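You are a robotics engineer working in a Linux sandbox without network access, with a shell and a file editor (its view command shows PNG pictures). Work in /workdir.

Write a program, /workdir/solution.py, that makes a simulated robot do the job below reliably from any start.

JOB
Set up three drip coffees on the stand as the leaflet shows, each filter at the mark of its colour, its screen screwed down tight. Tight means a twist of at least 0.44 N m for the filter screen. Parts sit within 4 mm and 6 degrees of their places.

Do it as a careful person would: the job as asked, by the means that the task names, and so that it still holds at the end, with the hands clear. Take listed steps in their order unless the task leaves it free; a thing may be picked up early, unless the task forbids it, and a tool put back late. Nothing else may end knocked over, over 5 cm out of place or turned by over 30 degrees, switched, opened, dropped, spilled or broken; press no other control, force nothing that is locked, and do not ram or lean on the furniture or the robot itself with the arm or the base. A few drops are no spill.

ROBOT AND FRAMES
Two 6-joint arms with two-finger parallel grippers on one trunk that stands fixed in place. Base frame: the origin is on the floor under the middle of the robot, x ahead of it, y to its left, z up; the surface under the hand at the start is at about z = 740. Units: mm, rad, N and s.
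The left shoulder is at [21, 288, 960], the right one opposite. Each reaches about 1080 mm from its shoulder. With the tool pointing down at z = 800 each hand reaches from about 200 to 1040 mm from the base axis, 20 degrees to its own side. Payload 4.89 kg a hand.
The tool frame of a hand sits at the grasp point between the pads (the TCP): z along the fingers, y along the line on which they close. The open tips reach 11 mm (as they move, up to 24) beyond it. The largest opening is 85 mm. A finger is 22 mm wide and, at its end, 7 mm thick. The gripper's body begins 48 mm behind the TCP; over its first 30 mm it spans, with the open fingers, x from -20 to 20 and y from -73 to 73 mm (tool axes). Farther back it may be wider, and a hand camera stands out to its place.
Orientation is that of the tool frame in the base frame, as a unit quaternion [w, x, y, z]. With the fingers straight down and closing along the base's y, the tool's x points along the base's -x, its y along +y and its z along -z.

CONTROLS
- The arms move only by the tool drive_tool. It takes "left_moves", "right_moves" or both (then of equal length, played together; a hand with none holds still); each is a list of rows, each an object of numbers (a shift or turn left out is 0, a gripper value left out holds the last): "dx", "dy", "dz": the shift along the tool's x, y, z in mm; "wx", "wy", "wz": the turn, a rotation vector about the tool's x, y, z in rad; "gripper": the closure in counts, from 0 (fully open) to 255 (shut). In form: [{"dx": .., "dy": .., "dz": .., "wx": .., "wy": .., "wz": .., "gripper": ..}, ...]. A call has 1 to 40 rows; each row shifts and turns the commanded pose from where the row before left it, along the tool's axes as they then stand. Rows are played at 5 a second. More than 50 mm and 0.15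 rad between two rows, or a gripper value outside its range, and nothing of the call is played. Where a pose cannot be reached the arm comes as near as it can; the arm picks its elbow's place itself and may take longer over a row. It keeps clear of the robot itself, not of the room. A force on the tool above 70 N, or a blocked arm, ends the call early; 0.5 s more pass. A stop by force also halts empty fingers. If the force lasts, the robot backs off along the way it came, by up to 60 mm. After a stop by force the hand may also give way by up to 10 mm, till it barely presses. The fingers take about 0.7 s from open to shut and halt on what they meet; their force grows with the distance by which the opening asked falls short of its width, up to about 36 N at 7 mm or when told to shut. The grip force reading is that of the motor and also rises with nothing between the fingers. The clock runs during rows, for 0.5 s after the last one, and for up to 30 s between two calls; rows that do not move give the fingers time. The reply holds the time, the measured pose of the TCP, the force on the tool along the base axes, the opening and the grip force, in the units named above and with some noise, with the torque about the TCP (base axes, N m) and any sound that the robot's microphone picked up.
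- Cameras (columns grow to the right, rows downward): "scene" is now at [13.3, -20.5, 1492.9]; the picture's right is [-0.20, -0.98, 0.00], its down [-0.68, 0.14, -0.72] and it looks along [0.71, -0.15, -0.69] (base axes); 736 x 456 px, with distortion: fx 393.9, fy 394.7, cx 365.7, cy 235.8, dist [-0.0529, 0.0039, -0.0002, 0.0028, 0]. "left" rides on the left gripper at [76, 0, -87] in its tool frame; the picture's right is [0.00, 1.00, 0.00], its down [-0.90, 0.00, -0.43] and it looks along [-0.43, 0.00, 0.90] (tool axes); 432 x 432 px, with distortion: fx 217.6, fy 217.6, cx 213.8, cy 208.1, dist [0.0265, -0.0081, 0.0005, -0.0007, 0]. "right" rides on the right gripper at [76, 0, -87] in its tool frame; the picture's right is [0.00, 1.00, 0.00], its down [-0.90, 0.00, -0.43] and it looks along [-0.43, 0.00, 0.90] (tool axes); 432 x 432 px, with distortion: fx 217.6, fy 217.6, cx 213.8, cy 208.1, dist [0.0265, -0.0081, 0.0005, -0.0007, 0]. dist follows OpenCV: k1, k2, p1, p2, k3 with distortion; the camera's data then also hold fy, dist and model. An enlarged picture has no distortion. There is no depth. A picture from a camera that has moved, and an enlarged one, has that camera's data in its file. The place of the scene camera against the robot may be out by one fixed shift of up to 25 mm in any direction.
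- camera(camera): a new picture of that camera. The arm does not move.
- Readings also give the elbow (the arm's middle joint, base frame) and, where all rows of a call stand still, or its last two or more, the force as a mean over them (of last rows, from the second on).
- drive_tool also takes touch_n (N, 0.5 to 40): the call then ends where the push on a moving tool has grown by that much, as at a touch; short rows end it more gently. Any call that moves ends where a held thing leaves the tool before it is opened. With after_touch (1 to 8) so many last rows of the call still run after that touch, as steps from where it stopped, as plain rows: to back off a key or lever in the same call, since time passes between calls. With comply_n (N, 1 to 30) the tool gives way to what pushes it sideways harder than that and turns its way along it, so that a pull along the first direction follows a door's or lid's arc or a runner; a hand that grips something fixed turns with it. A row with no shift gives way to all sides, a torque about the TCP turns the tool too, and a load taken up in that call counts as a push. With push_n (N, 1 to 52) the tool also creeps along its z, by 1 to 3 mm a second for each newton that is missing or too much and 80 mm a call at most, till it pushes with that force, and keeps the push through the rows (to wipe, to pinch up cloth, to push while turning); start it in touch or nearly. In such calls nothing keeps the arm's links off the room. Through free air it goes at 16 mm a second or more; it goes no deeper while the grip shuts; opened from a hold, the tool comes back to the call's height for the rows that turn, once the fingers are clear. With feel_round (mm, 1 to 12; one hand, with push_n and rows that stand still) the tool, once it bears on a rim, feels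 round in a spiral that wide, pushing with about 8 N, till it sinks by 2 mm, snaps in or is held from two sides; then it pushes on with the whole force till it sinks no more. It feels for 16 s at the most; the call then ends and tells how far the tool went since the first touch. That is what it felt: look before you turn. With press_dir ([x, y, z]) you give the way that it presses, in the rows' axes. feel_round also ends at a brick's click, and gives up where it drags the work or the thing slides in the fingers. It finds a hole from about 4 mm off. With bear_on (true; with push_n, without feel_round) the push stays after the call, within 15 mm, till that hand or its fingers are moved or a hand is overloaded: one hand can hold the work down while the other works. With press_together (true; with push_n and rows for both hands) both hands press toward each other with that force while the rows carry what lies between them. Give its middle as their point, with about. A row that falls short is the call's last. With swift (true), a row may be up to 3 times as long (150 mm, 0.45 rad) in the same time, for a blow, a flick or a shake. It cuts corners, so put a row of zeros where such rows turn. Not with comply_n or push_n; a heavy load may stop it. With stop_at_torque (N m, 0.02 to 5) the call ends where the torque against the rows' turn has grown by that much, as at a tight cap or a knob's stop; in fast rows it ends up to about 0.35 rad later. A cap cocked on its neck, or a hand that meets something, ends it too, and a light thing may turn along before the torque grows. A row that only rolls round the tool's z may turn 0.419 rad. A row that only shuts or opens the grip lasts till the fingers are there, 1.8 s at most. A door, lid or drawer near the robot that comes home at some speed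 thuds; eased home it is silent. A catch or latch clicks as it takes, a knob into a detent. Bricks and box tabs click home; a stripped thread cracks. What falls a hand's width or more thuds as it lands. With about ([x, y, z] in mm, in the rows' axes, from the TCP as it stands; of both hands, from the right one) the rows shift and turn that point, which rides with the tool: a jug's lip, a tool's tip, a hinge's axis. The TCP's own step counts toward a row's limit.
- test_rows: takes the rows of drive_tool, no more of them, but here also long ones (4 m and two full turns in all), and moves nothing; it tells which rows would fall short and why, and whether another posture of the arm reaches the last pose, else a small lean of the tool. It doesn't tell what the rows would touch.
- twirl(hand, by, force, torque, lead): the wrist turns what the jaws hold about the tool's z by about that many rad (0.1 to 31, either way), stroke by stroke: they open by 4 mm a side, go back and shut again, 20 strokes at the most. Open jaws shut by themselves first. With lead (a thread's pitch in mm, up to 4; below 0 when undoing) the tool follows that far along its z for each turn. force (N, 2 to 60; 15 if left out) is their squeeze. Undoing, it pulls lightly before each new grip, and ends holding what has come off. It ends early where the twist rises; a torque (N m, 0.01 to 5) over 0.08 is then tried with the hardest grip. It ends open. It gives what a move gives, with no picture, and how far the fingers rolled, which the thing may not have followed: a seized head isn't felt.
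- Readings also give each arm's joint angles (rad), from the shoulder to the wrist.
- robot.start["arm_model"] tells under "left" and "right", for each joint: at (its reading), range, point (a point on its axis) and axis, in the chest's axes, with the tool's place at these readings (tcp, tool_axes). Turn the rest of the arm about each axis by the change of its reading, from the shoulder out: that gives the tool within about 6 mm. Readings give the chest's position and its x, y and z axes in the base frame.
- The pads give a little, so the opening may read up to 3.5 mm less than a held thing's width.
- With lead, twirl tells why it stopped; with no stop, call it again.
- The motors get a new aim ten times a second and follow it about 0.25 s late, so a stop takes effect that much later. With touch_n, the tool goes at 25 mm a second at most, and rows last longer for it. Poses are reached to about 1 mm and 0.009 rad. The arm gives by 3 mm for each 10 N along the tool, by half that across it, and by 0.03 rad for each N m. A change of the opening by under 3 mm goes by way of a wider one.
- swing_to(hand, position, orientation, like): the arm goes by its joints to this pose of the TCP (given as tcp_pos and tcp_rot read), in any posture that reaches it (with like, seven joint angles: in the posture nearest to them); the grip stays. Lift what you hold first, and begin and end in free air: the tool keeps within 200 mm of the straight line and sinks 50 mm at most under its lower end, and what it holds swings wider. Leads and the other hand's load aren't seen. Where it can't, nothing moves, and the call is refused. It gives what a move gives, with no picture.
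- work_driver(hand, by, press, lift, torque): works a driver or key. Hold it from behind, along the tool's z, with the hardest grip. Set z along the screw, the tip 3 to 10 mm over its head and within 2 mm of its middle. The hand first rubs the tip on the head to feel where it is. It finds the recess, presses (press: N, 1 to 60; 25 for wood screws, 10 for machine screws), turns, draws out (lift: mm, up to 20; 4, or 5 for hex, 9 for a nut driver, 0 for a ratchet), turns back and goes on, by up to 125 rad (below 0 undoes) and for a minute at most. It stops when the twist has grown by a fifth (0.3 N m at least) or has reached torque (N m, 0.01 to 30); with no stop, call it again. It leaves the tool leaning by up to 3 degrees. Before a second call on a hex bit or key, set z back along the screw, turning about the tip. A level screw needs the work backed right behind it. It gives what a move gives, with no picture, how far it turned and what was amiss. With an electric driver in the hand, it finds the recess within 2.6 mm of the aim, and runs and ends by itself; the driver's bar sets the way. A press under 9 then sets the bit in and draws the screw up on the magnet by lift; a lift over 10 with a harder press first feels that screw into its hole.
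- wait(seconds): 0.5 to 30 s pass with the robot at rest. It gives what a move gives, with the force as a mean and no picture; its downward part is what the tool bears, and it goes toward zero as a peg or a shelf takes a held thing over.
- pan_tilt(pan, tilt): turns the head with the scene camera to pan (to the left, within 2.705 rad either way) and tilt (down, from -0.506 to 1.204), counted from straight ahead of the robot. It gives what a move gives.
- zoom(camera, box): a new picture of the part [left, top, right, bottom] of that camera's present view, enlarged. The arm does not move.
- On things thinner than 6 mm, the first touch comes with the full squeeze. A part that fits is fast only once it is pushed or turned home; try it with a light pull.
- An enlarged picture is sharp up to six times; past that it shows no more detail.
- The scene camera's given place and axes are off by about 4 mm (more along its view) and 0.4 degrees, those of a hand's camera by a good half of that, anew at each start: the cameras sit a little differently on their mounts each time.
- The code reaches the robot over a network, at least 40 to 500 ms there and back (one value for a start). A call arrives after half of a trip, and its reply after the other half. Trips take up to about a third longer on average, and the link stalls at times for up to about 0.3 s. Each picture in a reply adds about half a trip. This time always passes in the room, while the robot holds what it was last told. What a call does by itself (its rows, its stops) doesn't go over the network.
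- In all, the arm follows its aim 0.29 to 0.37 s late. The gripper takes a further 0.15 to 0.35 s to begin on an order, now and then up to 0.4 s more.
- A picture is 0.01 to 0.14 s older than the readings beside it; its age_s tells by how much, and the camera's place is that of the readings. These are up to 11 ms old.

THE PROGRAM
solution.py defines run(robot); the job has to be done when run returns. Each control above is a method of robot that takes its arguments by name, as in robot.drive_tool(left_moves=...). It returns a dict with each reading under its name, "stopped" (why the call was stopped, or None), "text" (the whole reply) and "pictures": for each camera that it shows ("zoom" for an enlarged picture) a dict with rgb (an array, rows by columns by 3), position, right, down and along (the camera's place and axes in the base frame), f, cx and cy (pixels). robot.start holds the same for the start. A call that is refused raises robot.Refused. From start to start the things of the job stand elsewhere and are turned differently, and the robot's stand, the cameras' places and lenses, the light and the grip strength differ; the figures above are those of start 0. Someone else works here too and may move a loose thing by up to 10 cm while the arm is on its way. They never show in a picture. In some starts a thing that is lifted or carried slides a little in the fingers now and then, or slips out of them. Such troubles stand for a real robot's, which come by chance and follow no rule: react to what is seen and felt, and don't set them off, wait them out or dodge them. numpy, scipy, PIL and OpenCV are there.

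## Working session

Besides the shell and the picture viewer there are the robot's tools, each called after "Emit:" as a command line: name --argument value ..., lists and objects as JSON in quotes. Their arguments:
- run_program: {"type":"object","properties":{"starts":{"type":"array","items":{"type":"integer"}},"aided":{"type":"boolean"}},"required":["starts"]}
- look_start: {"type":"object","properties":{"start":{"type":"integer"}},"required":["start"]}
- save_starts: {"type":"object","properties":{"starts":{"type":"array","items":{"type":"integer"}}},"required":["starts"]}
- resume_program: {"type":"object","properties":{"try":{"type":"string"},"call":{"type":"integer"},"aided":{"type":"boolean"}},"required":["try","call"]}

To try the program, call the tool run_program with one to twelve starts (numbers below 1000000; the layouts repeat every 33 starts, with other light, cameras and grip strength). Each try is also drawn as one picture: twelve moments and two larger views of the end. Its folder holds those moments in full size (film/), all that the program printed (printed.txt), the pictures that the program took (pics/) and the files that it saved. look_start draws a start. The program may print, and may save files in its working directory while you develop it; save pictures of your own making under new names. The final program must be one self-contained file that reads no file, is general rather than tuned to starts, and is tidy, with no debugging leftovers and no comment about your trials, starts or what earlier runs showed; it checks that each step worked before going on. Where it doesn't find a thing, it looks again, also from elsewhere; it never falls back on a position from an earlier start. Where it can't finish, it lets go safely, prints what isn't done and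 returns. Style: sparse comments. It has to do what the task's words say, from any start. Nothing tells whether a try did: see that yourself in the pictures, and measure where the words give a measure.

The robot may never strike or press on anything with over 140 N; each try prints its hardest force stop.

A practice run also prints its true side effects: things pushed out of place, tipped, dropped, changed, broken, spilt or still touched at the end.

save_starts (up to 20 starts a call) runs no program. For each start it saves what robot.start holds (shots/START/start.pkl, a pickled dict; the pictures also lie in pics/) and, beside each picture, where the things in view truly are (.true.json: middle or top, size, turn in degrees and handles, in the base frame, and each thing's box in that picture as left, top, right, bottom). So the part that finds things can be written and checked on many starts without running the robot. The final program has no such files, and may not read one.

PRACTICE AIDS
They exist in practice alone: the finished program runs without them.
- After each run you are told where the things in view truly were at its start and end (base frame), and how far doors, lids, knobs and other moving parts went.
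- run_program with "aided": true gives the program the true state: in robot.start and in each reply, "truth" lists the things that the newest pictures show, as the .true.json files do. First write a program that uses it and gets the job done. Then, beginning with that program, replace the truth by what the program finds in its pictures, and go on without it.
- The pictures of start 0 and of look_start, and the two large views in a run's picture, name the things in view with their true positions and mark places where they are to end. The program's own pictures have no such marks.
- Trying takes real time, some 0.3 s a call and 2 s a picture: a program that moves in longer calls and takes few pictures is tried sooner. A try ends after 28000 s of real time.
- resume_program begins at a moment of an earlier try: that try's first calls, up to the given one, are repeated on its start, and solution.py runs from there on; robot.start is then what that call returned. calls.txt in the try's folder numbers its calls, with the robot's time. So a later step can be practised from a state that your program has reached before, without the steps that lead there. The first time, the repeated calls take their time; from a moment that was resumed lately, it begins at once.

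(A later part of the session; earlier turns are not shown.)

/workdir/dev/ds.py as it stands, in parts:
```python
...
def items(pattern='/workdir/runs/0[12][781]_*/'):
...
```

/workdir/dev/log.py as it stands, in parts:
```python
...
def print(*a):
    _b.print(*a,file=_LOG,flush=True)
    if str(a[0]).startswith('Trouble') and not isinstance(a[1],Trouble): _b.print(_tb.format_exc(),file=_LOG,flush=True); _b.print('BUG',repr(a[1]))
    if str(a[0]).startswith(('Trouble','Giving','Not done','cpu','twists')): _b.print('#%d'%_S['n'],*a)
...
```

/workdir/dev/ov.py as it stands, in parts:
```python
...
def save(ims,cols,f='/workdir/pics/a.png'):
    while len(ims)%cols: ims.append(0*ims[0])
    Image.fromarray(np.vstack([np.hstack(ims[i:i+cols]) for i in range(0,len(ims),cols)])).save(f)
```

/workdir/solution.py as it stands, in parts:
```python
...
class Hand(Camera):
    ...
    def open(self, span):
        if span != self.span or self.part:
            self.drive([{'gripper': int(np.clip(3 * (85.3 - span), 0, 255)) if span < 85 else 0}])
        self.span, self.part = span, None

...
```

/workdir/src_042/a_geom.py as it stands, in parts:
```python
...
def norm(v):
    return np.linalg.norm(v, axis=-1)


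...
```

```bash
cd /workdir && cat /tmp/chk.py | head -40; ls runs/042_start144; cat runs/042_start144/printed.txt; cat src/f_job.py
```

```text
import numpy as np
D={100:((788,-73,49),[(782,-67),(722,-138),(723,-139),(723,-139),(721,-138),(782,-67),(781,-68),(781,-68),(845,4),(844,4),(843,4),(843,3)]),
101:((815,-176,-91),[(825,-81),(824,-81),(823,-82),(823,-83),(823,-269),(821,-176),(821,-177),(821,-176),(823,-175),(822,-269),(822,-270),(822,-271)]),
102:((825,-70,-90),[(834,-70),(833,24),(832,24),(834,25),(834,-164),(833,-70),(833,-70),(832,-70),(833,25),(833,-163),(832,-164),(833,-163)]),
103:((825,-120,-90),[(834,-213),(833,-25),(833,-26),(833,-26),(833,-119),(832,-119),(832,-120),(832,-120),(834,-25),(833,-213),(832,-214),(832,-214)]),
104:((796,-125,-179),[(890,-130),(890,-131),(889,-131),(889,-131),(702,-135),(797,-133),(797,-133),(796,-133),(796,-132),(703,-134),(702,-135),(702,-135)]),
105:((825,-70,-90),[(834,-163),(833,23),(833,24),(833,23),(834,24),(834,-70),(833,-70),(833,-70),(834,-69),(834,-163),(833,-164),(832,-163)]),
106:((845,-70,-90),[(854,-70),(854,25),(853,25),(852,24),(853,-163),(852,-69),(852,-69),(852,-69),(854,24),(852,-162),(851,-163),(851,-163)]),
107:((825,-119,-90),[(833,-213),(833,-24),(833,-25),(832,-25),(833,-118),(833,-119),(833,-120),(833,-120),(833,-24),(833,-212),(833,-213),(833,-213)]),
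108:((845,-70,-90),[(853,24),(853,24),(852,24),(852,24),(854,-163),(852,-69),(853,-70),(853,-69),(853,-69),(854,-163),(853,-164),(854,-163)]),
109:((781,-85,-174),[(689,-104),(875,-82),(875,-83),(875,-82),(876,-81),(782,-93),(781,-93),(782,-93),(783,-92),(688,-103),(688,-103),(689,-103)]),
110:((825,-119,-90),[(833,-118),(833,-26),(833,-27),(833,-28),(833,-212),(834,-119),(833,-119),(834,-118),(833,-24),(833,-213),(833,-214),(833,-215)]),
111:((856,-68,-81),[(850,26),(849,27),(849,26),(848,25),(879,-159),(864,-67),(864,-67),(864,-67),(864,-66),(878,-160),(878,-161),(878,-160)])}
for k,((x,y,a),P) in D.items():
    a=np.radians(a);R=np.array([[np.cos(a),-np.sin(a)],[np.sin(a),np.cos(a)]])
    W=np.array([[-94,8],[0,8],[94,8]])@R.T+(x,y)
    d=np.linalg.norm(np.array(P)[:,None]-W,axis=2)
    print(k,'max off %.1f'%d.min(1).max(),'red/gold/blue wells',d.argmin(1)[[2,6,10]])
calls.txt
film
film.png
pics
printed.txt
solution.py
Trouble: the right hand did not get there
Well 1 is set up, its screen tightened with 0.61 N m.
Well 2 is set up, its screen tightened with 0.60 N m.
Well 3 is set up, its screen tightened with 0.61 N m.


# ---------------------------------------------------------------- the job

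SURE = 0.42
CERTAIN = 0.56
VIEW_ROLLS = (None, 1.5, -1.5)
TIPS = np.array([0, 0, 20.0])
PUSH = 62.0
TIGHT, AMPLY_TIGHT = 0.47, 0.6


class Job:
    def __init__(self, robot):
        self.room, self.head = Room(), Head(robot)
        readings = dict(robot.start)
        self.hands = {side: Hand(robot, side, readings) for side in SIDES}
        self.phantoms, self.twists, self.tried = [], ([], [], []), ([], [], [])
        self.begun, self.stand_moves, self.setbacks = False, 0, 0

    # ---- getting about

    def travel(self, hand, position, rotation, skip=(), alone=True):
        """Goes to a pose by a free way; an empty hand may go by its parking place to unwind its wrist."""
        def route(*start):
            with self.room.minding(arm_balls(other.side, other.position, other.rotation, other.balls())):
                return self.room.route(hand.side, start, (position, rotation), hand.balls(), skip)

        other = next(other for other in self.hands.values() if other is not hand)
        if alone:
            self.park(other)
        path = route(hand.position, hand.rotation)
        if path is None and alone and not hand.part and route(PARKED[hand.side], tool(np.pi)):
            self.park(hand)
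            path = route(hand.position, hand.rotation)
        if path is None:
            raise NoWay(f'no free way for the {hand.side} hand')
        if stopped := hand.follow(*path):
            raise Trouble(stopped)
        if norm(hand.position - position) > 4 or norm(turn_vector(rotation @ hand.rotation.T)) > 0.02:
            hand.glide(position, rotation)
        if norm(hand.position - position) > 8:
            raise Trouble(f'the {hand.side} hand did not get there')

    def park(self, hand):
        place = PARKED[hand.side]
        if norm(hand.position - place) < 15:
            return
        if self.room.table is None:
            return hand.glide(place, tool(np.pi), 40)
        for _ in range(4):
            with suppress(NoWay):
                return self.travel(hand, place, tool(np.pi), alone=False)
            if hand.position[2] < 1050:
                hand.glide(hand.position + 60 * UP - 30 * hand.rotation[:, 2])
        hand.swing_home()

    def go_and_look(self, point, distance, roll=None, sides=SIDES):
        """Brings the handier hand's camera to look at a point; gives that hand, or None."""
        rotations = np.concatenate([tool(HEADINGS, lean) for lean in LEANS[:6]])
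        positions = point - rotations @ (CAMERA + distance * CAMERA_AXES[:, 2])
        views = []
        for side in sides:
            spare, rolls, gap = self.room.judge(side, positions, rotations, self.hands[side].balls())
            costs = strain(spare, rolls, gap - 15) + 6 * np.repeat(LEANS[:6], len(HEADINGS))
            if roll is not None:
                costs += 8 * np.abs(rolls - roll)
            views += [(costs[i], side, i) for i in np.argsort(costs)[:12] if costs[i] < NEVER]
        for _, side, i in sorted(views):
            with suppress(NoWay):
                self.travel(self.hands[side], positions[i], rotations[i])
                return self.hands[side]
        return None

    # ---- seeing

    def survey(self):
        """Finds the stand, the furniture and the loose parts with the head camera."""
        for hand in self.hands.values():
            self.park(hand)
        room, (wide, *thirds) = self.room, self.head.overview()
        xs, ys, height = np.arange(560, 1100, 8), np.arange(-700, 500, 8), TABLE + 12
        for picture in thirds[1], thirds[0], thirds[2]:
            score, stand = find_rigid(picture, STAND, xs, ys[picture.shows(grid([830], ys, [height]), 30)], height,
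                                      np.arange(0, 360, 5), 6.0, FLAT + (0, 0, 15 * (room.stand is None), 0, 0, 0))
            if score > SURE:
                break
        if room.stand is None:
            if score < SURE:
                raise Trouble('the stand is not to be seen')
            self.head.correct((height - stand[2]) * UP)
            room.stand = np.r_[stand[:2], height, stand[3:]]
            self.read_marks(picture)
            room.table = find_rigid(wide, TABLE_TOP, np.arange(500, 760, 6), np.arange(-350, 150, 6), TABLE,
                                    np.arange(-6, 7, 1.5), 6.0)[1]
        elif score > SURE and norm(room.wells(stand) - room.wells()).max() > 8:
            room.move_stand(stand)
        room.leaflet = find_rigid(wide, LEAFLET, np.arange(850, 1250, 10), np.arange(-500, 300, 10), TABLE,
                                  np.arange(-42, 43, 3), 8.0)[1]
        boards = [find_rigid(wide, BOARD, xs, room.table[1] + side * np.arange(80, 480, 8), TABLE + 4,
                             np.arange(-45, 46, 3), 7.0) for side in (1, -1)]
        room.boards = [pose for score, pose in boards if score > 0.3]
        self.note_parts(thirds, room.table[:2] + (340, 0), 800)
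        if self.begun:
            self.hunt(self.head, thirds, room.table[:2] + (340, 0), 800)

    def read_marks(self, picture):
        stand = self.room.stand
        u, v = np.int32(picture.project(stand[:3] + np.array(MARKS) @ spin(stand[5]).T) + 0.5).T
        shares = picture.paints[:len(COLOURS), v, u].mean(1).T
        self.room.marks = [COLOURS[i] for i in linear_sum_assignment(-shares)[1]]

    def missing(self):
        """(shape, colour) of each part that has no known place."""
        wanted = [(shape, colour if shape in TINTED else 'tint') for shape in STEPS for colour in COLOURS]
        for part in self.room.parts + [hand.part for hand in self.hands.values() if hand.part]:
            wanted.remove(part.kind)
        return wanted

    def note_parts(self, pictures, centre, radius):
        """Looks for parts that stand round a point of the table, and brings their places up to date."""
        room = self.room
        area = room.area(4, centre, radius)
        area = area[room.off_stand(area) > 5]
        near = [part for part in room.loose() if part.resting and norm(part.pose[:2] - centre) < radius + 110]
        new = [] if self.begun else self.missing()
        wanted = [part.kind for part in near] + new
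        sights = [(score, Part(*kind, pose)) for picture in pictures for kind in dict.fromkeys(wanted)
                  for score, pose in find_parts(picture, *kind, area) if score > SURE]
        seen, others = [], [part for part in room.parts if part not in near]
        for _, part in sorted(sights, key=lambda sight: -sight[0]):
            if part.kind in wanted and not any(part.overlaps(other) for other in seen + others):
                wanted.remove(part.kind)
                seen.append(part)
        for kind in dict.fromkeys(part.kind for part in seen):
            known, found = ([part for part in parts if part.kind == kind] for parts in (near, seen))
            cost = np.array([[min(norm(part.pose[:2] - other.pose[:2]), 300) for other in known]
                             + [130] * new.count(kind) for part in found])
            for i, j in zip(*linear_sum_assignment(cost)):
                if j >= len(known):
                    room.parts.append(found[i])
                elif cost[i, j] < 130:
                    known[j].pose = found[i].pose

    def locate(self, camera, kind, pose):
        """(score, pose) of a part that lies any way up near a pose, from a closer look."""
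        picture = camera.close_up(kind[0], pose, 30)
        return best_of(find_fallen(picture, *kind, self.room.supports(4, pose[:2], 36), 3, ways=24))

    def hunt(self, camera, pictures, centre, radius):
        """Looks for missing parts that may lie any way up, also on the stand."""
        room = self.room
        supports = room.supports(6, centre, radius)
        fingers = np.concatenate([place_balls(hand.balls()[hand.balls()[:, 3] < 10], hand.position, hand.rotation)
                                  for hand in self.hands.values()])
        for kind in self.missing():
            def rate(score, pose):
                if (pose is None or camera.hidden(pose[:3], fingers)
                        or any(Part(*kind, pose).overlaps(other) for other in room.parts)):
                    return -1
                return score - 0.15 * sum(norm(pose[:3] - spot) < 25 for spot in self.phantoms)

            leads = [lead for picture in pictures for lead in find_fallen(picture, *kind, supports, 2, places=12)]
            leads = [lead for lead in sorted(leads, key=lambda lead: -rate(*lead))[:5] if rate(*lead) > 0.2]
            score, pose = best_of((rate(*sight), sight[1]) for sight in
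                                  (self.locate(camera, kind, pose) for _, pose in leads))
            if score > max(SURE, CERTAIN - 0.05 * (self.setbacks - 1)):
                room.parts.append(Part(*kind, pose))
                self.adopt(room.parts[-1])

    def adopt(self, part):
        """A part that has come down right on its seat counts as set."""
        for well in self.room.open_wells(part):
            seat = self.room.seat(part.shape, well)
            if norm(part.pose[:3] - seat[:3]) < 14 and norm(part.pose[3:]) < 0.3 and self.setbacks < 4:
                part.pose, part.well = seat, well

    def search(self):
        """Looks over the table with the hand cameras for parts that the head does not see."""
        room = self.room
        for point in [room.stand[:3], *(room.table[:3] + grid([150, 430], [-420, -140, 140, 420], [20]))]:
            hand = self.go_and_look(point, 340) if self.missing() else None
            if hand:
                pictures = [hand.picture(point, 230)]
                self.note_parts(pictures, point[:2], 230)
                if self.begun:
                    self.hunt(hand, pictures, point[:2], 230)

    def calibrate(self):
        """Each hand looks at the stand from several sides; that also shows how far off the head camera is."""
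        room, stands = self.room, []
        for hand in self.hands.values():
            pictures = []
            for roll, distance in ((0, 330), (1.3, 230), (2.6, 330), (-1.5, 260)):
                if self.go_and_look(room.stand[:3], distance, roll, [hand.side]):
                    pictures.append(hand.picture(room.stand[:3], 165))
            hand.mount, stand = calibrate(pictures, room.stand)
            stands.append(stand)
        stand = np.r_[np.mean(stands, 0)[:5], stands[0][5]]
        shift = stand[:3] - room.stand[:3]
        self.head.correct(shift)
        room.stand = stand
        for pose in [room.table, room.leaflet] + room.boards + [part.pose for part in room.parts]:
            pose[:3] += shift

    def confirm(self, hand, part):
        """Measures a loose part from close by, and forgets it if it is not there."""
        picture = hand.close_up(part.shape, part.pose)
        score, pose = refine(picture, part, part.pose, LOOSE)
        level, upright = refine(picture, part, pose_of(pose[:3]), LEVEL)
        if level > score - 0.02 and not part.fallen:
            score, pose = level, upright
        if score < CERTAIN:
            other, elsewhere = self.locate(hand, part.kind, part.pose)
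            score, pose = best_of([(score, pose), (other - 0.06, elsewhere)])
        if score < SURE:
            self.room.parts.remove(part)
            self.phantoms.append(part.pose[:3])
            raise Trouble(f'the {part} is not where it was')
        part.pose = pose

    def look_again(self, part):
        """Checks a loose part to which there seems to be no way, after each setback from another side."""
        hand = self.go_and_look(part.pose[:3], 200, VIEW_ROLLS[self.setbacks % 3])
        if hand:
            self.confirm(hand, part)

    def seated(self, hand, part, leeway):
        """Tells whether a part of a stack is seen level on its seat, and notes just where."""
        filled = part.shape is CUP and len(self.room.stack(part.well)) > 3
        model, seat = Part(CUP_WITH_SCREEN, part.colour, part.pose) if filled else part, part.pose
        picture = hand.close_up(part.shape, seat)
        level, upright = refine(picture, model, seat, STANDING)
        score, free = refine(picture, model, seat, LOOSE)
        askew = score > level + 0.12 and (norm(free[3:]) > 0.02 or norm(free[:3] - upright[:3]) > 1)
        if askew or level < 0.25 or norm(upright[:2] - seat[:2]) > leeway:
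            return False
        part.pose = pose_of(np.r_[upright[:2], seat[2]])
        return True

    def review(self):
        """Looks at the top of each stack. A part that sits right from none of three sides is taken for loose."""
        room = self.room
< truncated lines 273-438 >
...go on."""
        take, options = self.costs(part, part.pose, False), [(NEVER, [], None)]
        for rank, spot in enumerate(free_spots(self.room, part, near)):
            first = self.plans(part, take, self.costs(part, spot, True))
            second = self.plans(part, self.costs(part, spot, False), onward) if first and onward else [(0,)]
            if first and second:
                options.append((first[0][0] + second[0][0] + 0.2 * rank, first, spot))
        return min(options, key=lambda option: option[0])

    def make_way(self, point, works):
        """Moves aside a loose part near the point, without which the thing to be done works; tells if there is one."""
        room = self.room
        near = sorted(room.loose(), key=lambda part: norm(part.pose[:2] - point))
        for skip in [[part] for part in near[:6]] + [near[:count] for count in range(2, len(near) + 1)]:
            for part in skip if works(skip) else ():
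                aside = room.table[:2] + (170, np.copysign(380, part.pose[1] - room.stand[1]))
                _, plans, spot = self.detour(part, aside)
                if plans:
                    self.carry(part, plans, spot)
                    return True
        return False

    def uncover(self, part, pose, setting, seat=()):
        """Clears the way for taking a part, or for setting it down."""
        def works(skip):
            return part not in skip and self.least(self.costs(part, pose, setting, [*seat, *skip])) < NEVER

        if not self.make_way(pose[:2], works):
            self.look_again(part)
            raise Trouble(f'there is no room or reach to move the {part}')

    def put_right(self, part):
        """Stands a part that has fallen over, or lies on the stand, on a free spot."""
        near = self.room.table[0] + 130, part.pose[1]
        _, plans, spot = self.detour(part, near)
        if plans:
            return self.carry(part, plans, spot)
        self.look_again(part)
        if self.least(self.costs(part, part.pose, False)) >= NEVER:
            self.uncover(part, part.pose, False)
        elif not self.detour(part, near)[1]:
            raise Trouble(f'the {part} cannot be stood up')

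    def add_one(self, shape):
        """Brings one more part of this shape to its stack, or at least nearer to it."""
        room = self.room
        pairs = [(part, well) for part in room.loose() if part.shape is shape for well in room.open_wells(part)]
        if not pairs:
            raise Trouble(f'a {shape.name} is missing')
        takes = {part: self.costs(part, part.pose, False) for part in dict(pairs)}
        seats = [room.stack(well)[2:3] + room.stack(well)[-1:] for well in range(3)]
        gives = {well: self.costs(part, room.seat(shape, well), True, seats[well])
                 for well, part in {well: part for part, well in pairs}.items()}

        def rank(option):
            """Far wells come first, so that no hand has to reach over a finished one."""
            plans, part, well = option
            if not plans:
                return NEVER + self.least(takes[part])
            return plans[0][0] - norm(room.wells()[well, :2] - ARM_BASE[:2] * (1, SIDES[plans[0][1]])) / 15

        plans, part, well = min(((self.plans(part, takes[part], gives[well]), part, well) for part, well in pairs),
                                key=rank)
        direct = plans[0][0] if plans else NEVER
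        if direct > 20 or self.setbacks > 3:
            cost, first, spot = self.detour(part, (room.table[0] + 70, room.stand[1]), gives[well])
            if first and (cost + 2 < direct or self.setbacks > 3):
                return self.carry(part, first, spot)
        if plans:
            self.carry(part, plans, room.seat(shape, well), well)
        elif self.least(gives[well]) < NEVER:
            self.uncover(part, part.pose, False)
        else:
            self.uncover(part, room.seat(shape, well), True, seats[well])

    # ---- the stand

    def bring_stand(self):
        """Shifts the empty stand, by the web between two wells, to where both hands can work on every well."""
        room = self.room
        for limit in (15, 19, 26):
            goal = stand_move(room, limit)
            if goal is not None:
                break
            if self.make_way(room.stand[:2], lambda skip: stand_move(room, limit, skip) is not None):
                return
        else:
            raise Trouble('there is no room to work on the stand')
        self.stand_moves += 1

        def web(stand, x, rise):
            return stand[:3] + spin(stand[5]) @ (x, 8, 21.5 + rise)

        options = []
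        for side, x, quarter in product(SIDES, (-47, 47), (-np.pi / 2, np.pi / 2)):
            stops = [(web(pose, x, rise), tool(pose[5] + quarter))
                     for pose in (room.stand, goal) for rise in (16, BACK)]
            spare, roll, gap = room.judge(side, *map(np.array, zip(*stops)), hand_balls(62))
            options.append((strain(spare, roll, gap).max() + NEVER * (np.ptp(roll) > 2), side, x, quarter))
        cost, side, x, quarter = min(options)
        if cost >= NEVER:
            raise Trouble('the stand cannot be taken')
        hand = self.hands[side]
        hand.open(62)
        self.travel(hand, web(room.stand, x, BACK), tool(room.stand[5] + quarter))
        self.sight_stand(hand, x, 100)
        hand.glide(web(room.stand, x, 16), tool(room.stand[5] + quarter))
        if not hand.feel(hand.position - 16 * UP) and hand.close(43):
            hand.glide(hand.position + 5 * UP)
            hand.move(np.r_[web(goal, x, 0)[:2], hand.position[2]], tool(goal[5] + quarter), step=4, touch_n=8)
            hand.feel(hand.position - 10 * UP, 8)
            angle = np.arctan2(hand.rotation[1, 0], hand.rotation[0, 0]) - quarter
            room.stand = np.r_[(hand.position - spin(angle) @ (x, 8, 0))[:2], room.stand[2:5], angle]
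        hand.open(62)
        hand.glide(hand.position + (BACK + 30) * UP)
        self.sight_stand(hand, x, 100)

    # ---- screwing

    def tighten(self, well):
        """One hand holds the cup while the other screws the screen down."""
        room = self.room

        def works(skip):
            other = screwing_plan(room, well, skip, self.tried[well])
            return other is not None and (plan is None or other[0] < plan[0] - 15)

        plan = screwing_plan(room, well, (), self.tried[well])
        if (plan is None or plan[0] > 50) and self.make_way(room.wells()[well, :2], works):
            return
        if plan is None:
            raise Trouble('there is no room to screw the screen down')
        _, turner, holder, (position, rotation), stroke, deep = plan
        turner, holder, ahead = self.hands[turner], self.hands[holder], rotation[:, 2]
        cup, screen = room.stack(well)[2:]
        self.tried[well].append(ahead)
        turner.open(26)
        self.travel(turner, np.r_[cup.pose[:2], KNOB_HEIGHT + 20], tool(stroke[0]), [screen])
        holder.open(70)
        self.travel(holder, position - BACK * ahead, rotation, alone=False)
        try:
            holder.glide(position - 45 * ahead, rotation)
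            holder.aim(np.zeros(3), position, ahead)
            if holder.feel(position, 5) or norm(holder.position - position) > 5:
                raise Trouble(f'the {holder.side} arm does not get to the {cup}')
            if not holder.close(56):
                raise Trouble(f'the fingers missed the {cup}')
            across = unit(holder.rotation[:2, 1])
            centre = cup.pose[:2] + ((holder.position[:2] - cup.pose[:2]) @ across) * across
            self.run_down(turner, centre, stroke, deep)
            self.twists[well].append(self.wrench(turner))
            screen.pose[2] = SEATS[SCREEN] - THREAD + SCREEN.height / 2
        finally:
            turner.ease()
            turner.open(19)
            turner.move(np.r_[turner.position[:2], KNOB_HEIGHT + 20], step=12)
            holder.open(70)
            holder.back_off()
            self.park(holder)
        self.recentre(turner, well, deep)

    def recentre(self, hand, well, heading):
        """The seats have play. Two crosswise grips on the knob bring the cup back over the middle of its well."""
        place = np.r_[self.room.wells()[well, :2], KNOB_HEIGHT + 1]
        hand.open(30)
        hand.glide(place + 12 * UP, tool(heading - 1.4))
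        if not hand.feel(place):
            for angle in (heading - 1.4, heading):
                hand.glide(place, tool(angle))
                hand.aim(TIPS, place)
                hand.close(16)
                hand.open(30)
            for part in self.room.stack(well)[2:]:
                part.pose[:2] = place[:2]
        hand.glide(place + 19 * UP)

    def run_down(self, hand, centre, stroke, deep):
        """Turns the knob stroke by stroke until it resists, and ends with the fingertips on the screen's disc."""
        def heading():
            angle = np.arctan2(hand.rotation[1, 0], hand.rotation[0, 0]) - stroke.mean()
            return stroke.mean() + (angle + np.pi) % (2 * np.pi) - np.pi

        def roll_to(goal):
            rows = int(abs(goal - heading()) / 0.4) + 1
            if reason := hand.drive([{'wz': (heading() - goal) / rows}] * rows):
                raise Trouble(reason)

        turned, stalls, count = 0.0, 0, int((stroke[0] - stroke[1]) / 0.2)
        while turned < 32 and stalls < 5:
            roll_to(stroke[0])
            hand.glide(np.r_[centre, KNOB_HEIGHT - min(1 + turned / 3.5, THREAD)], tool(stroke[0]), 8)
            hand.aim(TIPS, np.r_[centre, 0])
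            if not hand.close(16):
                raise Trouble('the fingers missed the knob')
            stopped = hand.drive([{'dz': 0.5}] + [{'wz': 0.2, 'dz': 0.057}] * count, stop_at_torque=0.15)
            turned += stroke[0] - heading()
            hand.open(19 if stopped else 24)
            if stopped:
                roll_to(deep)
                hand.aim(TIPS, np.r_[centre, 0])
                hand.feel(np.r_[hand.position[:2], DISC_HEIGHT - 4], 6)
                if hand.position[2] < DISC_HEIGHT + (4 if stalls and turned > 16 else 1.8):
                    return
                hand.glide(np.r_[hand.position[:2], KNOB_HEIGHT - 2], step=10)
                stalls += 1
        raise Trouble('the screen does not screw down')

    @staticmethod
    def wrench(hand):
        """Tightens the screen and gives the twist reached. The knob alone slips, so the tips bear on the disc too."""
        start, rotation, best = hand.position, hand.rotation, 0.0
        for attempt in range(4):
            if attempt:
                hand.glide(hand.position + 3 * UP)
                hand.glide(start + 3 * UP, rotation)
                hand.feel(start - 3 * UP, 6)
            if not hand.close(16):
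                raise Trouble('the fingers missed the knob')
            twists = [0.0, 0.0]
            for row in range(25):
                lack = PUSH - hand.push()
                if best > AMPLY_TIGHT or hand.drive([{'dz': min(0.22 * lack, 7), 'wz': 0.06 * (row > 2)}]):
                    break
                twists.append(hand.read('wrist_torque')[2])
                best = max(best, np.mean(twists[-3:]))
            hand.ease()
            hand.open(19)
            if best > AMPLY_TIGHT - 0.045 * (attempt + 1):
                break
        return best

    # ---- the whole

    def advance(self):
        """Takes the next step; tells whether there was one."""
        room = self.room
        depths = [len(room.stack(well)) for well in range(3)]
        strays = [part for part in room.loose() if part.fallen or room.off_stand(part.pose) < 0]
        unscrewed = [well for well, twists in enumerate(self.twists)
                     if depths[well] == 4 and max(twists, default=0) < TIGHT and len(twists) < 3]
        if strays:
            self.put_right(max(strays, key=lambda part: part.pose[2]))
        elif not any(depths) and self.stand_moves < 3 and not workable(room, room.stand, 19):
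            self.bring_stand()
        elif unscrewed:
            self.tighten(unscrewed[0])
        elif min(depths) < len(STEPS):
            self.add_one(STEPS[min(depths)])
        else:
            return False
        return True

    def set_aside(self, hand):
        """Puts what a hand still holds on a free spot, or failing that straight down."""
        part, options = hand.part, []
        roll = posture(hand.side, hand.position, hand.rotation)[1]
        for spot in free_spots(self.room, part, hand.position[:2]):
            cost, rolls = grip_costs(self.room, hand.side, [hand.grip], spot, [], True)
            cost = cost[0] + np.abs(rolls[0] - roll)
            options.append((cost.min(), HEADINGS[np.argmin(cost)], spot))
        for cost, heading, spot in sorted(options, key=lambda option: option[0]):
            if cost < NEVER:
                with suppress(NoWay):
                    return self.place(hand, heading, spot)
        hand.feel(np.r_[hand.position[:2], TABLE])
        hand.open(hand.grip.opening)
        hand.back_off()

    def empty_hands(self):
        for hand in self.hands.values():
            if hand.part and hand.holds():
                self.set_aside(hand)
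            elif hand.part:
                hand.open(hand.grip.opening)

    def look_round(self):
        self.survey()
        if not self.begun:
            self.calibrate()
        self.search()
        self.begun = True
        self.review()

    def work(self):
        mishaps, upset = 0, True
        for _ in range(120):
            try:
                if upset:
                    self.empty_hands()
                    self.look_round()
                    upset = False
                if not self.advance():
                    return self.review()
                self.setbacks = 0
            except Exception as trouble:
                print('Trouble:', trouble)
                mishaps, self.setbacks, upset = mishaps + 1, self.setbacks + 1, True
                if mishaps > 16 or self.setbacks > 6:
                    break
        print('Giving up.')

    def leave(self):
        for _ in range(2):
            try:
                self.empty_hands()
                for hand in self.hands.values():
                    self.park(hand)
                return
            except Exception as trouble:
                print('Trouble:', trouble)

    def report(self):
        for well, twists in enumerate(self.twists):
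            twist = max(twists, default=0)
            undone = [shape.name for shape in STEPS[len(self.room.stack(well)):]]
            if twist < TIGHT:
                undone.append('screwing the screen tight')
            if undone:
                print(f'Not done at well {well + 1}:', ', '.join(undone))
            else:
                print(f'Well {well + 1} is set up, its screen tightened with {twist:.2f} N m.')


def run(robot):
    job = Job(robot)
    job.work()
    job.leave()
    job.report()
```

View /workdir/runs/042_start137/film.png

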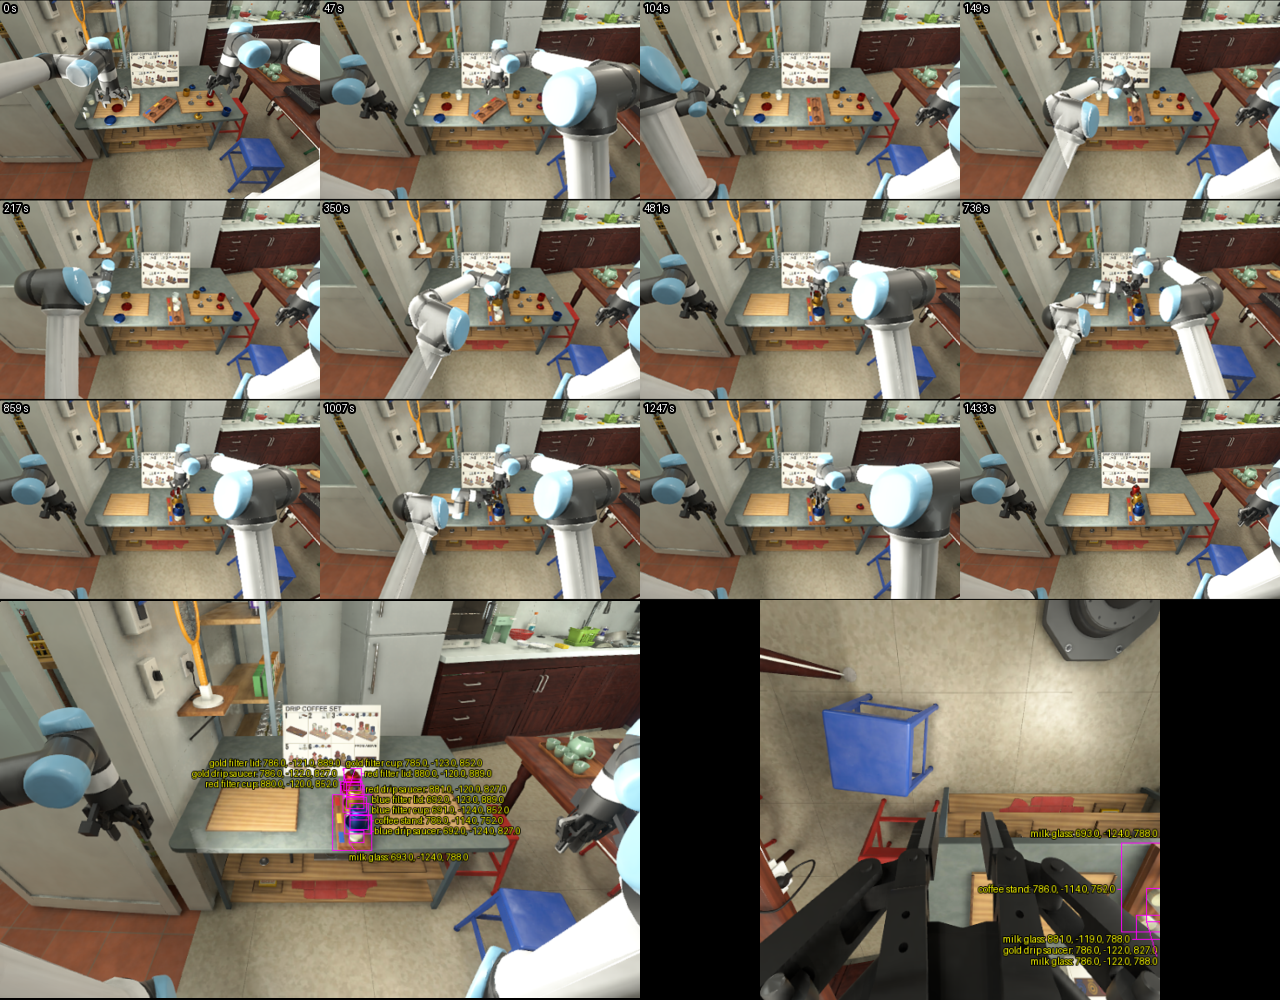

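```bash
cd /workdir && cat > /tmp/chk2.py <<'E'
import numpy as np
D={125:((782,-107,-177),[(877,-109),(876,-110),(876,-110),(876,-111),(783,-115),(782,-115),(781,-115),(781,-116),(689,-119),(688,-119),(688,-119),(689,-119)]),
134:((816,-169,-90),[(824,-74),(824,-74),(824,-75),(824,-74),(825,-263),(824,-168),(823,-169),(823,-169),(824,-167),(824,-264),(823,-264),(822,-264)]),
135:((825,-70,-90),[(834,-69),(833,25),(833,24),(833,25),(833,-162),(833,-69),(833,-70),(832,-69),(833,26),(833,-163),(833,-164),(833,-164)]),
136:((825,-120,-90),[(833,-214),(834,-26),(833,-26),(833,-26),(833,-119),(833,-120),(833,-120),(832,-120),(833,-25),(832,-214),(832,-215),(833,-214)]),
137:((786,-114,-179),[(881,-119),(881,-120),(880,-120),(880,-120),(693,-124),(786,-122),(785,-123),(786,-121),(786,-122),(692,-124),(691,-124),(692,-123)]),
138:((825,-70,-90),[(834,-163),(831,26),(832,24),(832,24),(832,25),(834,-70),(833,-70),(834,-70),(834,-69),(833,-163),(832,-164),(833,-163)]),
139:((844,-69,-90),[(853,-68),(851,26),(851,25),(851,26),(854,-162),(853,-69),(852,-69),(853,-69),(852,25),(853,-162),(852,-163),(853,-163)]),
140:((825,-120,-90),[(834,-212),(834,-25),(833,-25),(833,-25),(834,-119),(833,-118),(833,-119),(832,-121),(833,-24),(833,-213),(833,-214),(834,-213)]),
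141:((856,-70,-81),[(850,25),(848,25),(848,24),(849,25),(879,-161),(864,-68),(863,-69),(864,-68),(863,-67),(878,-162),(878,-162),(878,-162)]),
142:((781,-85,-174),[(689,-102),(876,-82),(875,-83),(875,-82),(876,-83),(781,-93),(781,-94),(782,-93),(782,-92),(689,-103),(688,-104),(688,-103)]),
143:((825,-120,-90),[(834,-119),(833,-25),(833,-26),(833,-26),(834,-215),(833,-120),(833,-120),(833,-120),(834,-25),(834,-214),(833,-213),(833,-214)]),
144:((856,-72,-82),[(851,22),(851,23),(850,22),(849,22),(878,-163),(863,-70),(863,-71),(863,-70),(864,-69),(876,-163),(877,-163),(876,-164)])}
for k,((x,y,a),P) in D.items():
    a=np.radians(a);R=np.array([[np.cos(a),-np.sin(a)],[np.sin(a),np.cos(a)]])
    W=np.array([[-94,8],[0,8],[94,8]])@R.T+(x,y)
    d=np.linalg.norm(np.array(P)[:,None]-W,axis=2)
    print(k,'max off %.1f'%d.min(1).max(),'wells',d.argmin(1))
E
python3 /tmp/chk2.py; for s in 141 142 143; do echo == $s; grep -n -i -E "left the tool|thud|clatter|sound" runs/042_start$s/calls.txt | cut -c1-260 | head -8; done; head -5 runs/042_start144/calls.txt | cut -c1-300; grep -l -i -E "thud" runs/042_start*/calls.txt
```

```text
125 max off 1.7 wells [0 0 0 0 1 1 1 1 2 2 2 2]
134 max off 2.2 wells [0 0 0 0 2 1 1 1 1 2 2 2]
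135 max off 2.0 wells [1 0 0 0 2 1 1 1 0 2 2 2]
136 max off 1.4 wells [2 0 0 0 1 1 1 1 0 2 2 2]
137 max off 1.6 wells [0 0 0 0 2 1 1 1 1 2 2 2]
138 max off 2.8 wells [2 0 0 0 0 1 1 1 1 2 2 2]
139 max off 2.2 wells [1 0 0 0 2 1 1 1 0 2 2 2]
140 max off 2.2 wells [2 0 0 0 1 1 1 1 0 2 2 2]
141 max off 2.0 wells [0 0 0 0 2 1 1 1 1 2 2 2]
142 max off 1.3 wells [2 0 0 0 0 1 1 1 1 2 2 2]
143 max off 1.4 wells [1 0 0 0 2 1 1 1 0 2 2 2]
144 max off 1.9 wells [0 0 0 0 2 1 1 1 1 2 2 2]
== 141
== 142
== 143
1 3.2 s drive_tool
2 5.2 s drive_tool
3 6.3 s pan_tilt
4 6.4 s zoom
5 6.7 s zoom
```

View /workdir/runs/042_start143/film.png

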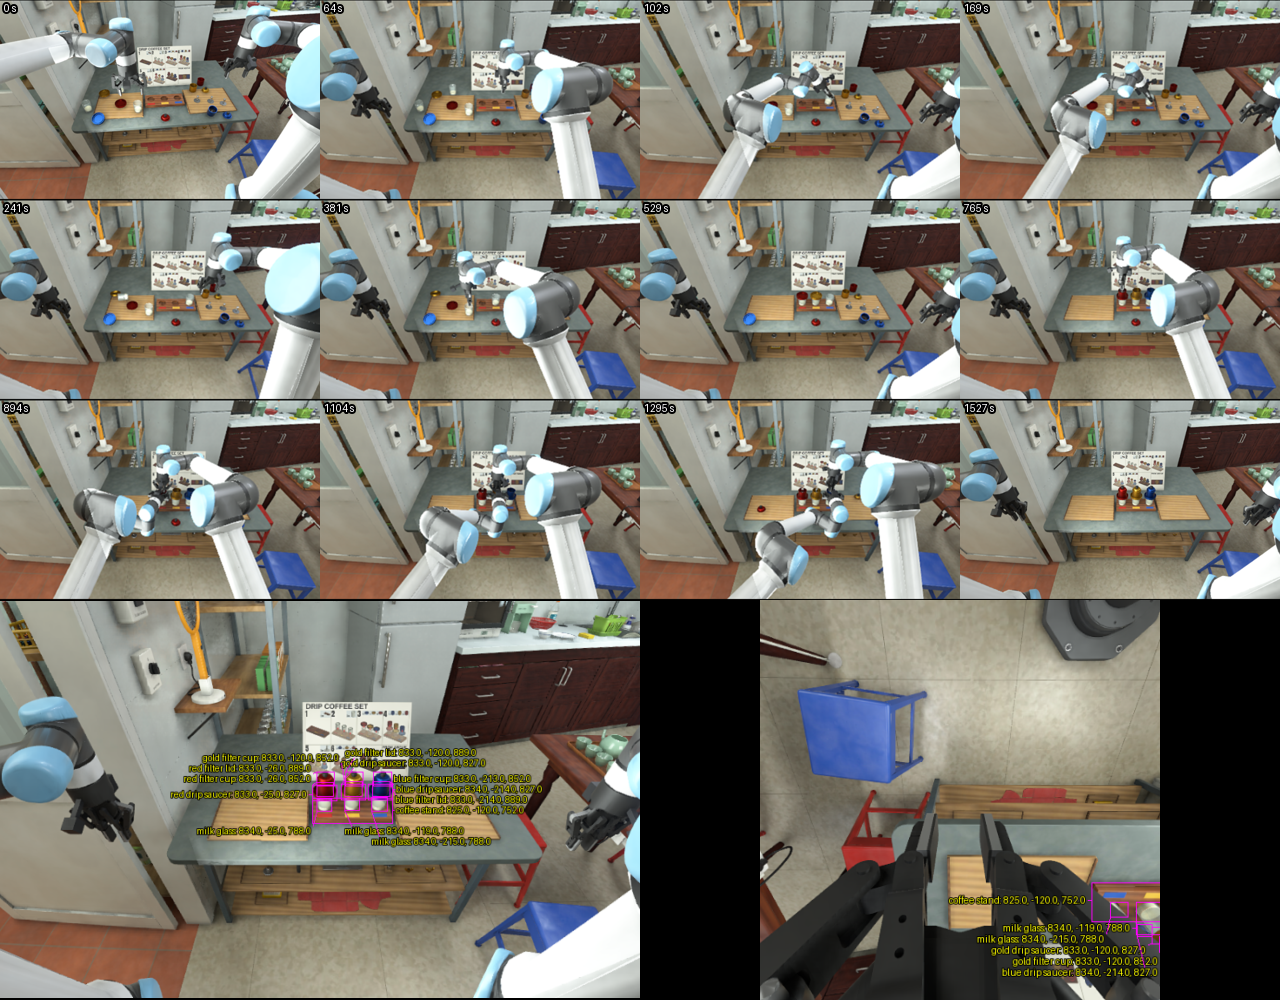

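```bash
cd /workdir && export OMP_NUM_THREADS=1 && for s in 125 137 141 142 143 144; do echo == $s; grep -n pan_tilt runs/042_start$s/calls.txt | awk '{print $1,$2}' | sed 's/.*://' | tr '\n' ';'; echo; done; ls runs/042_start142/pics | tail -8; cat dev/callpics.py; sed -n 178,215p src/f_job.py
```

```text
== 125
3 7.0;82 184.9;152 319.8;
== 137
3 6.8;424 803.4;
== 141
3 6.2;322 545.9;
== 142
3 5.8;275 435.4;
== 143
3 6.5;61 127.5;106 201.2;
== 144
3 6.3;715 1163.5;
852_zoom.json
852_zoom.png
854_zoom.json
854_zoom.png
856_zoom.json
856_zoom.png
858_zoom.json
858_zoom.png
from PIL import Image, ImageDraw
import glob,os,sys
def pics(run):
    f=sorted(glob.glob(f'runs/{run}/pics/*_zoom.png'),key=lambda p:int(os.path.basename(p).split('_')[0]))
    z=[int(l.split()[0]) for l in open(f'runs/{run}/calls.txt') if 'zoom' in l]
    return dict(zip(z,f))
def mont(run,calls,cols,w,h,out='/tmp/m.png'):
    P=pics(run); L=[(c,P[c]) for c in calls if c in P]
    W=Image.new('RGB',(cols*w,-(-len(L)//cols)*h))
    for i,(c,p) in enumerate(L):
        im=Image.open(p).convert('RGB'); im.thumbnail((w,h)); ImageDraw.Draw(im).text((3,3),f'call {c} {os.path.basename(p)[:4]}',fill=(255,255,0))
        W.paste(im,((i%cols)*w,(i//cols)*h))
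    W.save(out)
if __name__=='__main__':
    mont(sys.argv[1],eval(sys.argv[2]),*map(int,sys.argv[3:6]))
    def search(self):
        """Looks over the table with the hand cameras for parts that the head does not see."""
        room = self.room
        for point in [room.stand[:3], *(room.table[:3] + grid([150, 430], [-420, -140, 140, 420], [20]))]:
            hand = self.go_and_look(point, 340) if self.missing() else None
            if hand:
                pictures = [hand.picture(point, 230)]
                self.note_parts(pictures, point[:2], 230)
                if self.begun:
                    self.hunt(hand, pictures, point[:2], 230)

    def calibrate(self):
        """Each hand looks at the stand from several sides; that also shows how far off the head camera is."""
        room, stands = self.room, []
        for hand in self.hands.values():
            pictures = []
            for roll, distance in ((0, 330), (1.3, 230), (2.6, 330), (-1.5, 260)):
                if self.go_and_look(room.stand[:3], distance, roll, [hand.side]):
                    pictures.append(hand.picture(room.stand[:3], 165))
            hand.mount, stand = calibrate(pictures, room.stand)
            stands.append(stand)
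        stand = np.r_[np.mean(stands, 0)[:5], stands[0][5]]
        shift = stand[:3] - room.stand[:3]
        self.head.correct(shift)
        room.stand = stand
        for pose in [room.table, room.leaflet] + room.boards + [part.pose for part in room.parts]:
            pose[:3] += shift

    def confirm(self, hand, part):
        """Measures a loose part from close by, and forgets it if it is not there."""
        picture = hand.close_up(part.shape, part.pose)
        score, pose = refine(picture, part, part.pose, LOOSE)
        level, upright = refine(picture, part, pose_of(pose[:3]), LEVEL)
        if level > score - 0.02 and not part.fallen:
            score, pose = level, upright
        if score < CERTAIN:
            other, elsewhere = self.locate(hand, part.kind, part.pose)
            score, pose = best_of([(score, pose), (other - 0.06, elsewhere)])
```

View /workdir/runs/042_start142/film.png

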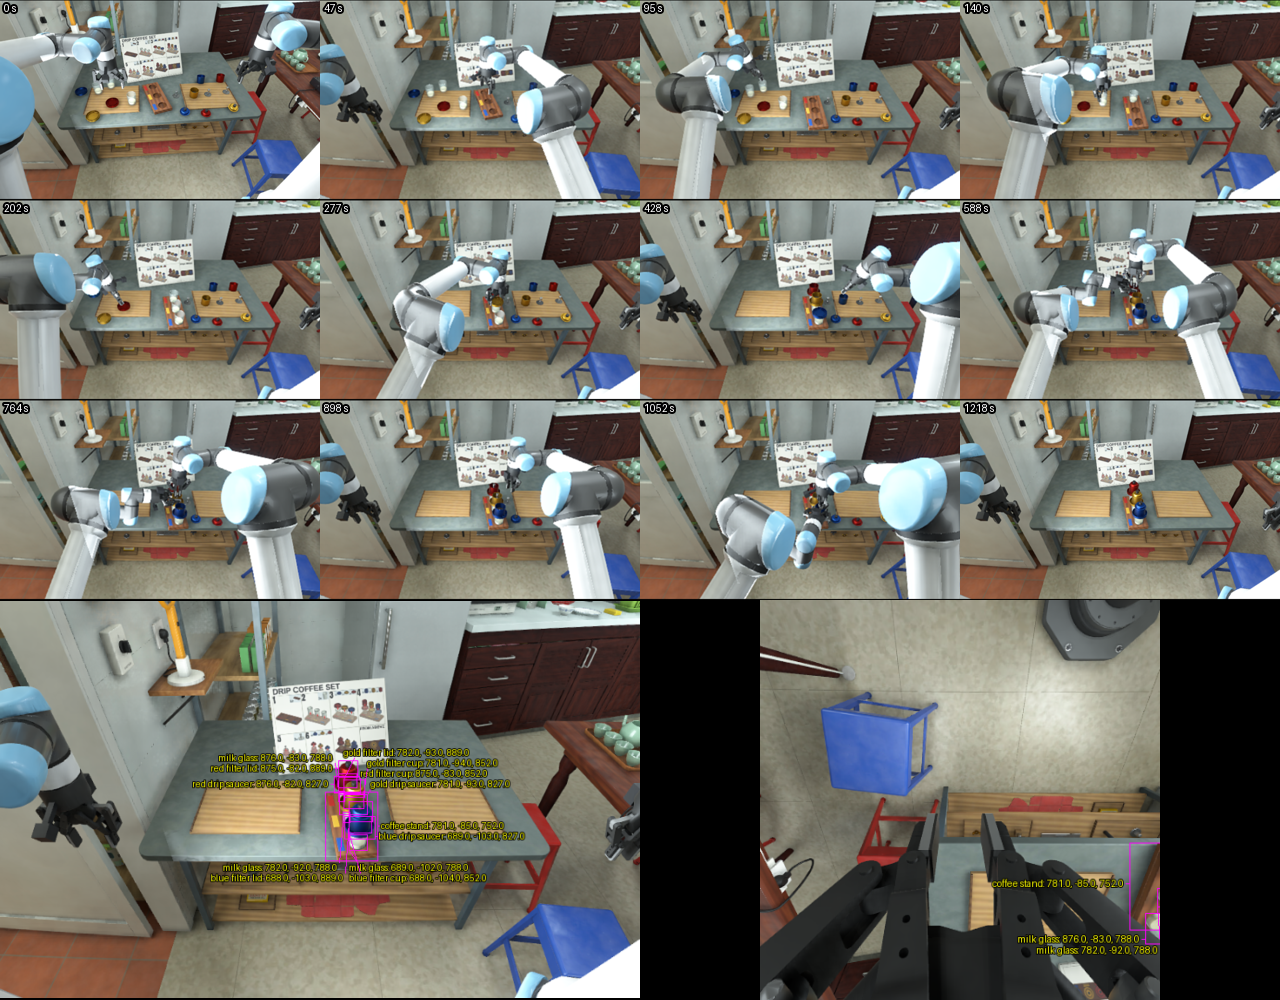

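```bash
cd /workdir && export OMP_NUM_THREADS=1 && python3 - <<'E'
from PIL import Image, ImageDraw
import glob,os
S=[125,134,135,136,137,138,139,140,141,142,143,144]
w=165
W=Image.new('RGB',(9*w,4*w))
for k,s in enumerate(S):
    f=sorted(glob.glob(f'runs/042_start{s}/pics/*_zoom.png'),key=lambda p:int(os.path.basename(p).split('_')[0]))[-3:]
    for j,p in enumerate(f):
        im=Image.open(p).convert('RGB'); im.thumbnail((w,w)); ImageDraw.Draw(im).text((3,3),str(s),fill=(255,255,0))
        W.paste(im,(((k%3)*3+j)*w,(k//3)*w))
W.save('/tmp/m.png')
E
cmp solution.py runs/042_start144/solution.py && echo same; grep -n -E "open\(['\"]|pickle|imwrite|\.save\(|import " solution.py; grep -n "#" solution.py | head -30; sed -n 700,716p runs/042_start144/calls.txt
```

```text
same
2:from contextlib import contextmanager, suppress
3:from copy import copy
4:from functools import lru_cache
5:from itertools import product
7:import cv2
8:import numpy as np
9:from scipy.optimize import least_squares, linear_sum_assignment
10:from scipy.spatial import cKDTree
11:from scipy.spatial.transform import Rotation
27:# ---------------------------------------------------------------- geometry
90:# ---------------------------------------------------------------- shapes
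207:# After each profile: the part as a pile of (radius, bottom, top), and the tilts at which it lies still.
225:# Height of each part's foot in the stack; the screen's is where it meets the thread.
248:# ---------------------------------------------------------------- vision
418:# How far a pose may be from what is expected, in mm and rad.
522:# ---------------------------------------------------------------- the arm and the room
693:        # The wall to the left, the shelf in its corner, and the furniture behind the robot.
939:# ---------------------------------------------------------------- planning
948:    # Width where it is held, opening to take it, height of the fingertips over its foot.
950:    # For a fallen part: width and height of its broadest hold, and the tilt from which it drops back on its foot.
1026:    # What cannot be stood up in one go is laid down with its top toward the robot, and not at the table's edge.
1139:# ---------------------------------------------------------------- the job
1157:    # ---- getting about
1211:    # ---- seeing
1404:    # ---- taking and setting down
1502:            # Each seat has about a millimetre of play; it is used to keep the stack over its well.
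1620:    # ---- the stand
1662:    # ---- screwing
1776:    # ---- the whole
700 1139.1 s drive_tool
701 1140.3 s drive_tool
702 1142.5 s drive_tool
703 1143.6 s drive_tool
704 1144.8 s drive_tool
705 1146.0 s drive_tool
706 1147.2 s drive_tool
707 1148.4 s drive_tool
708 1149.8 s drive_tool
709 1151.4 s drive_tool
710 1151.5 s zoom
711 1153.2 s drive_tool
712 1154.1 s drive_tool
713 1156.9 s drive_tool
714 1162.5 s drive_tool
715 1163.5 s pan_tilt
716 1163.6 s zoom
```

View /tmp/m.png

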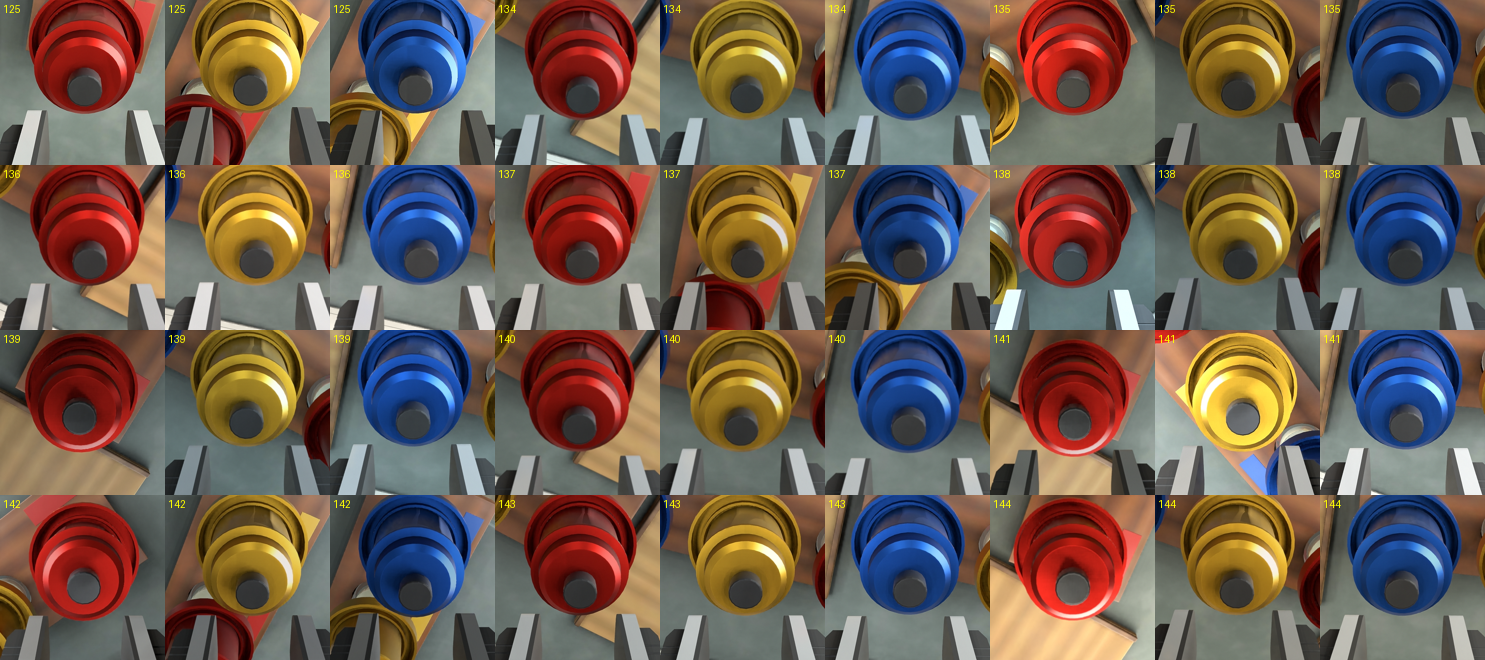

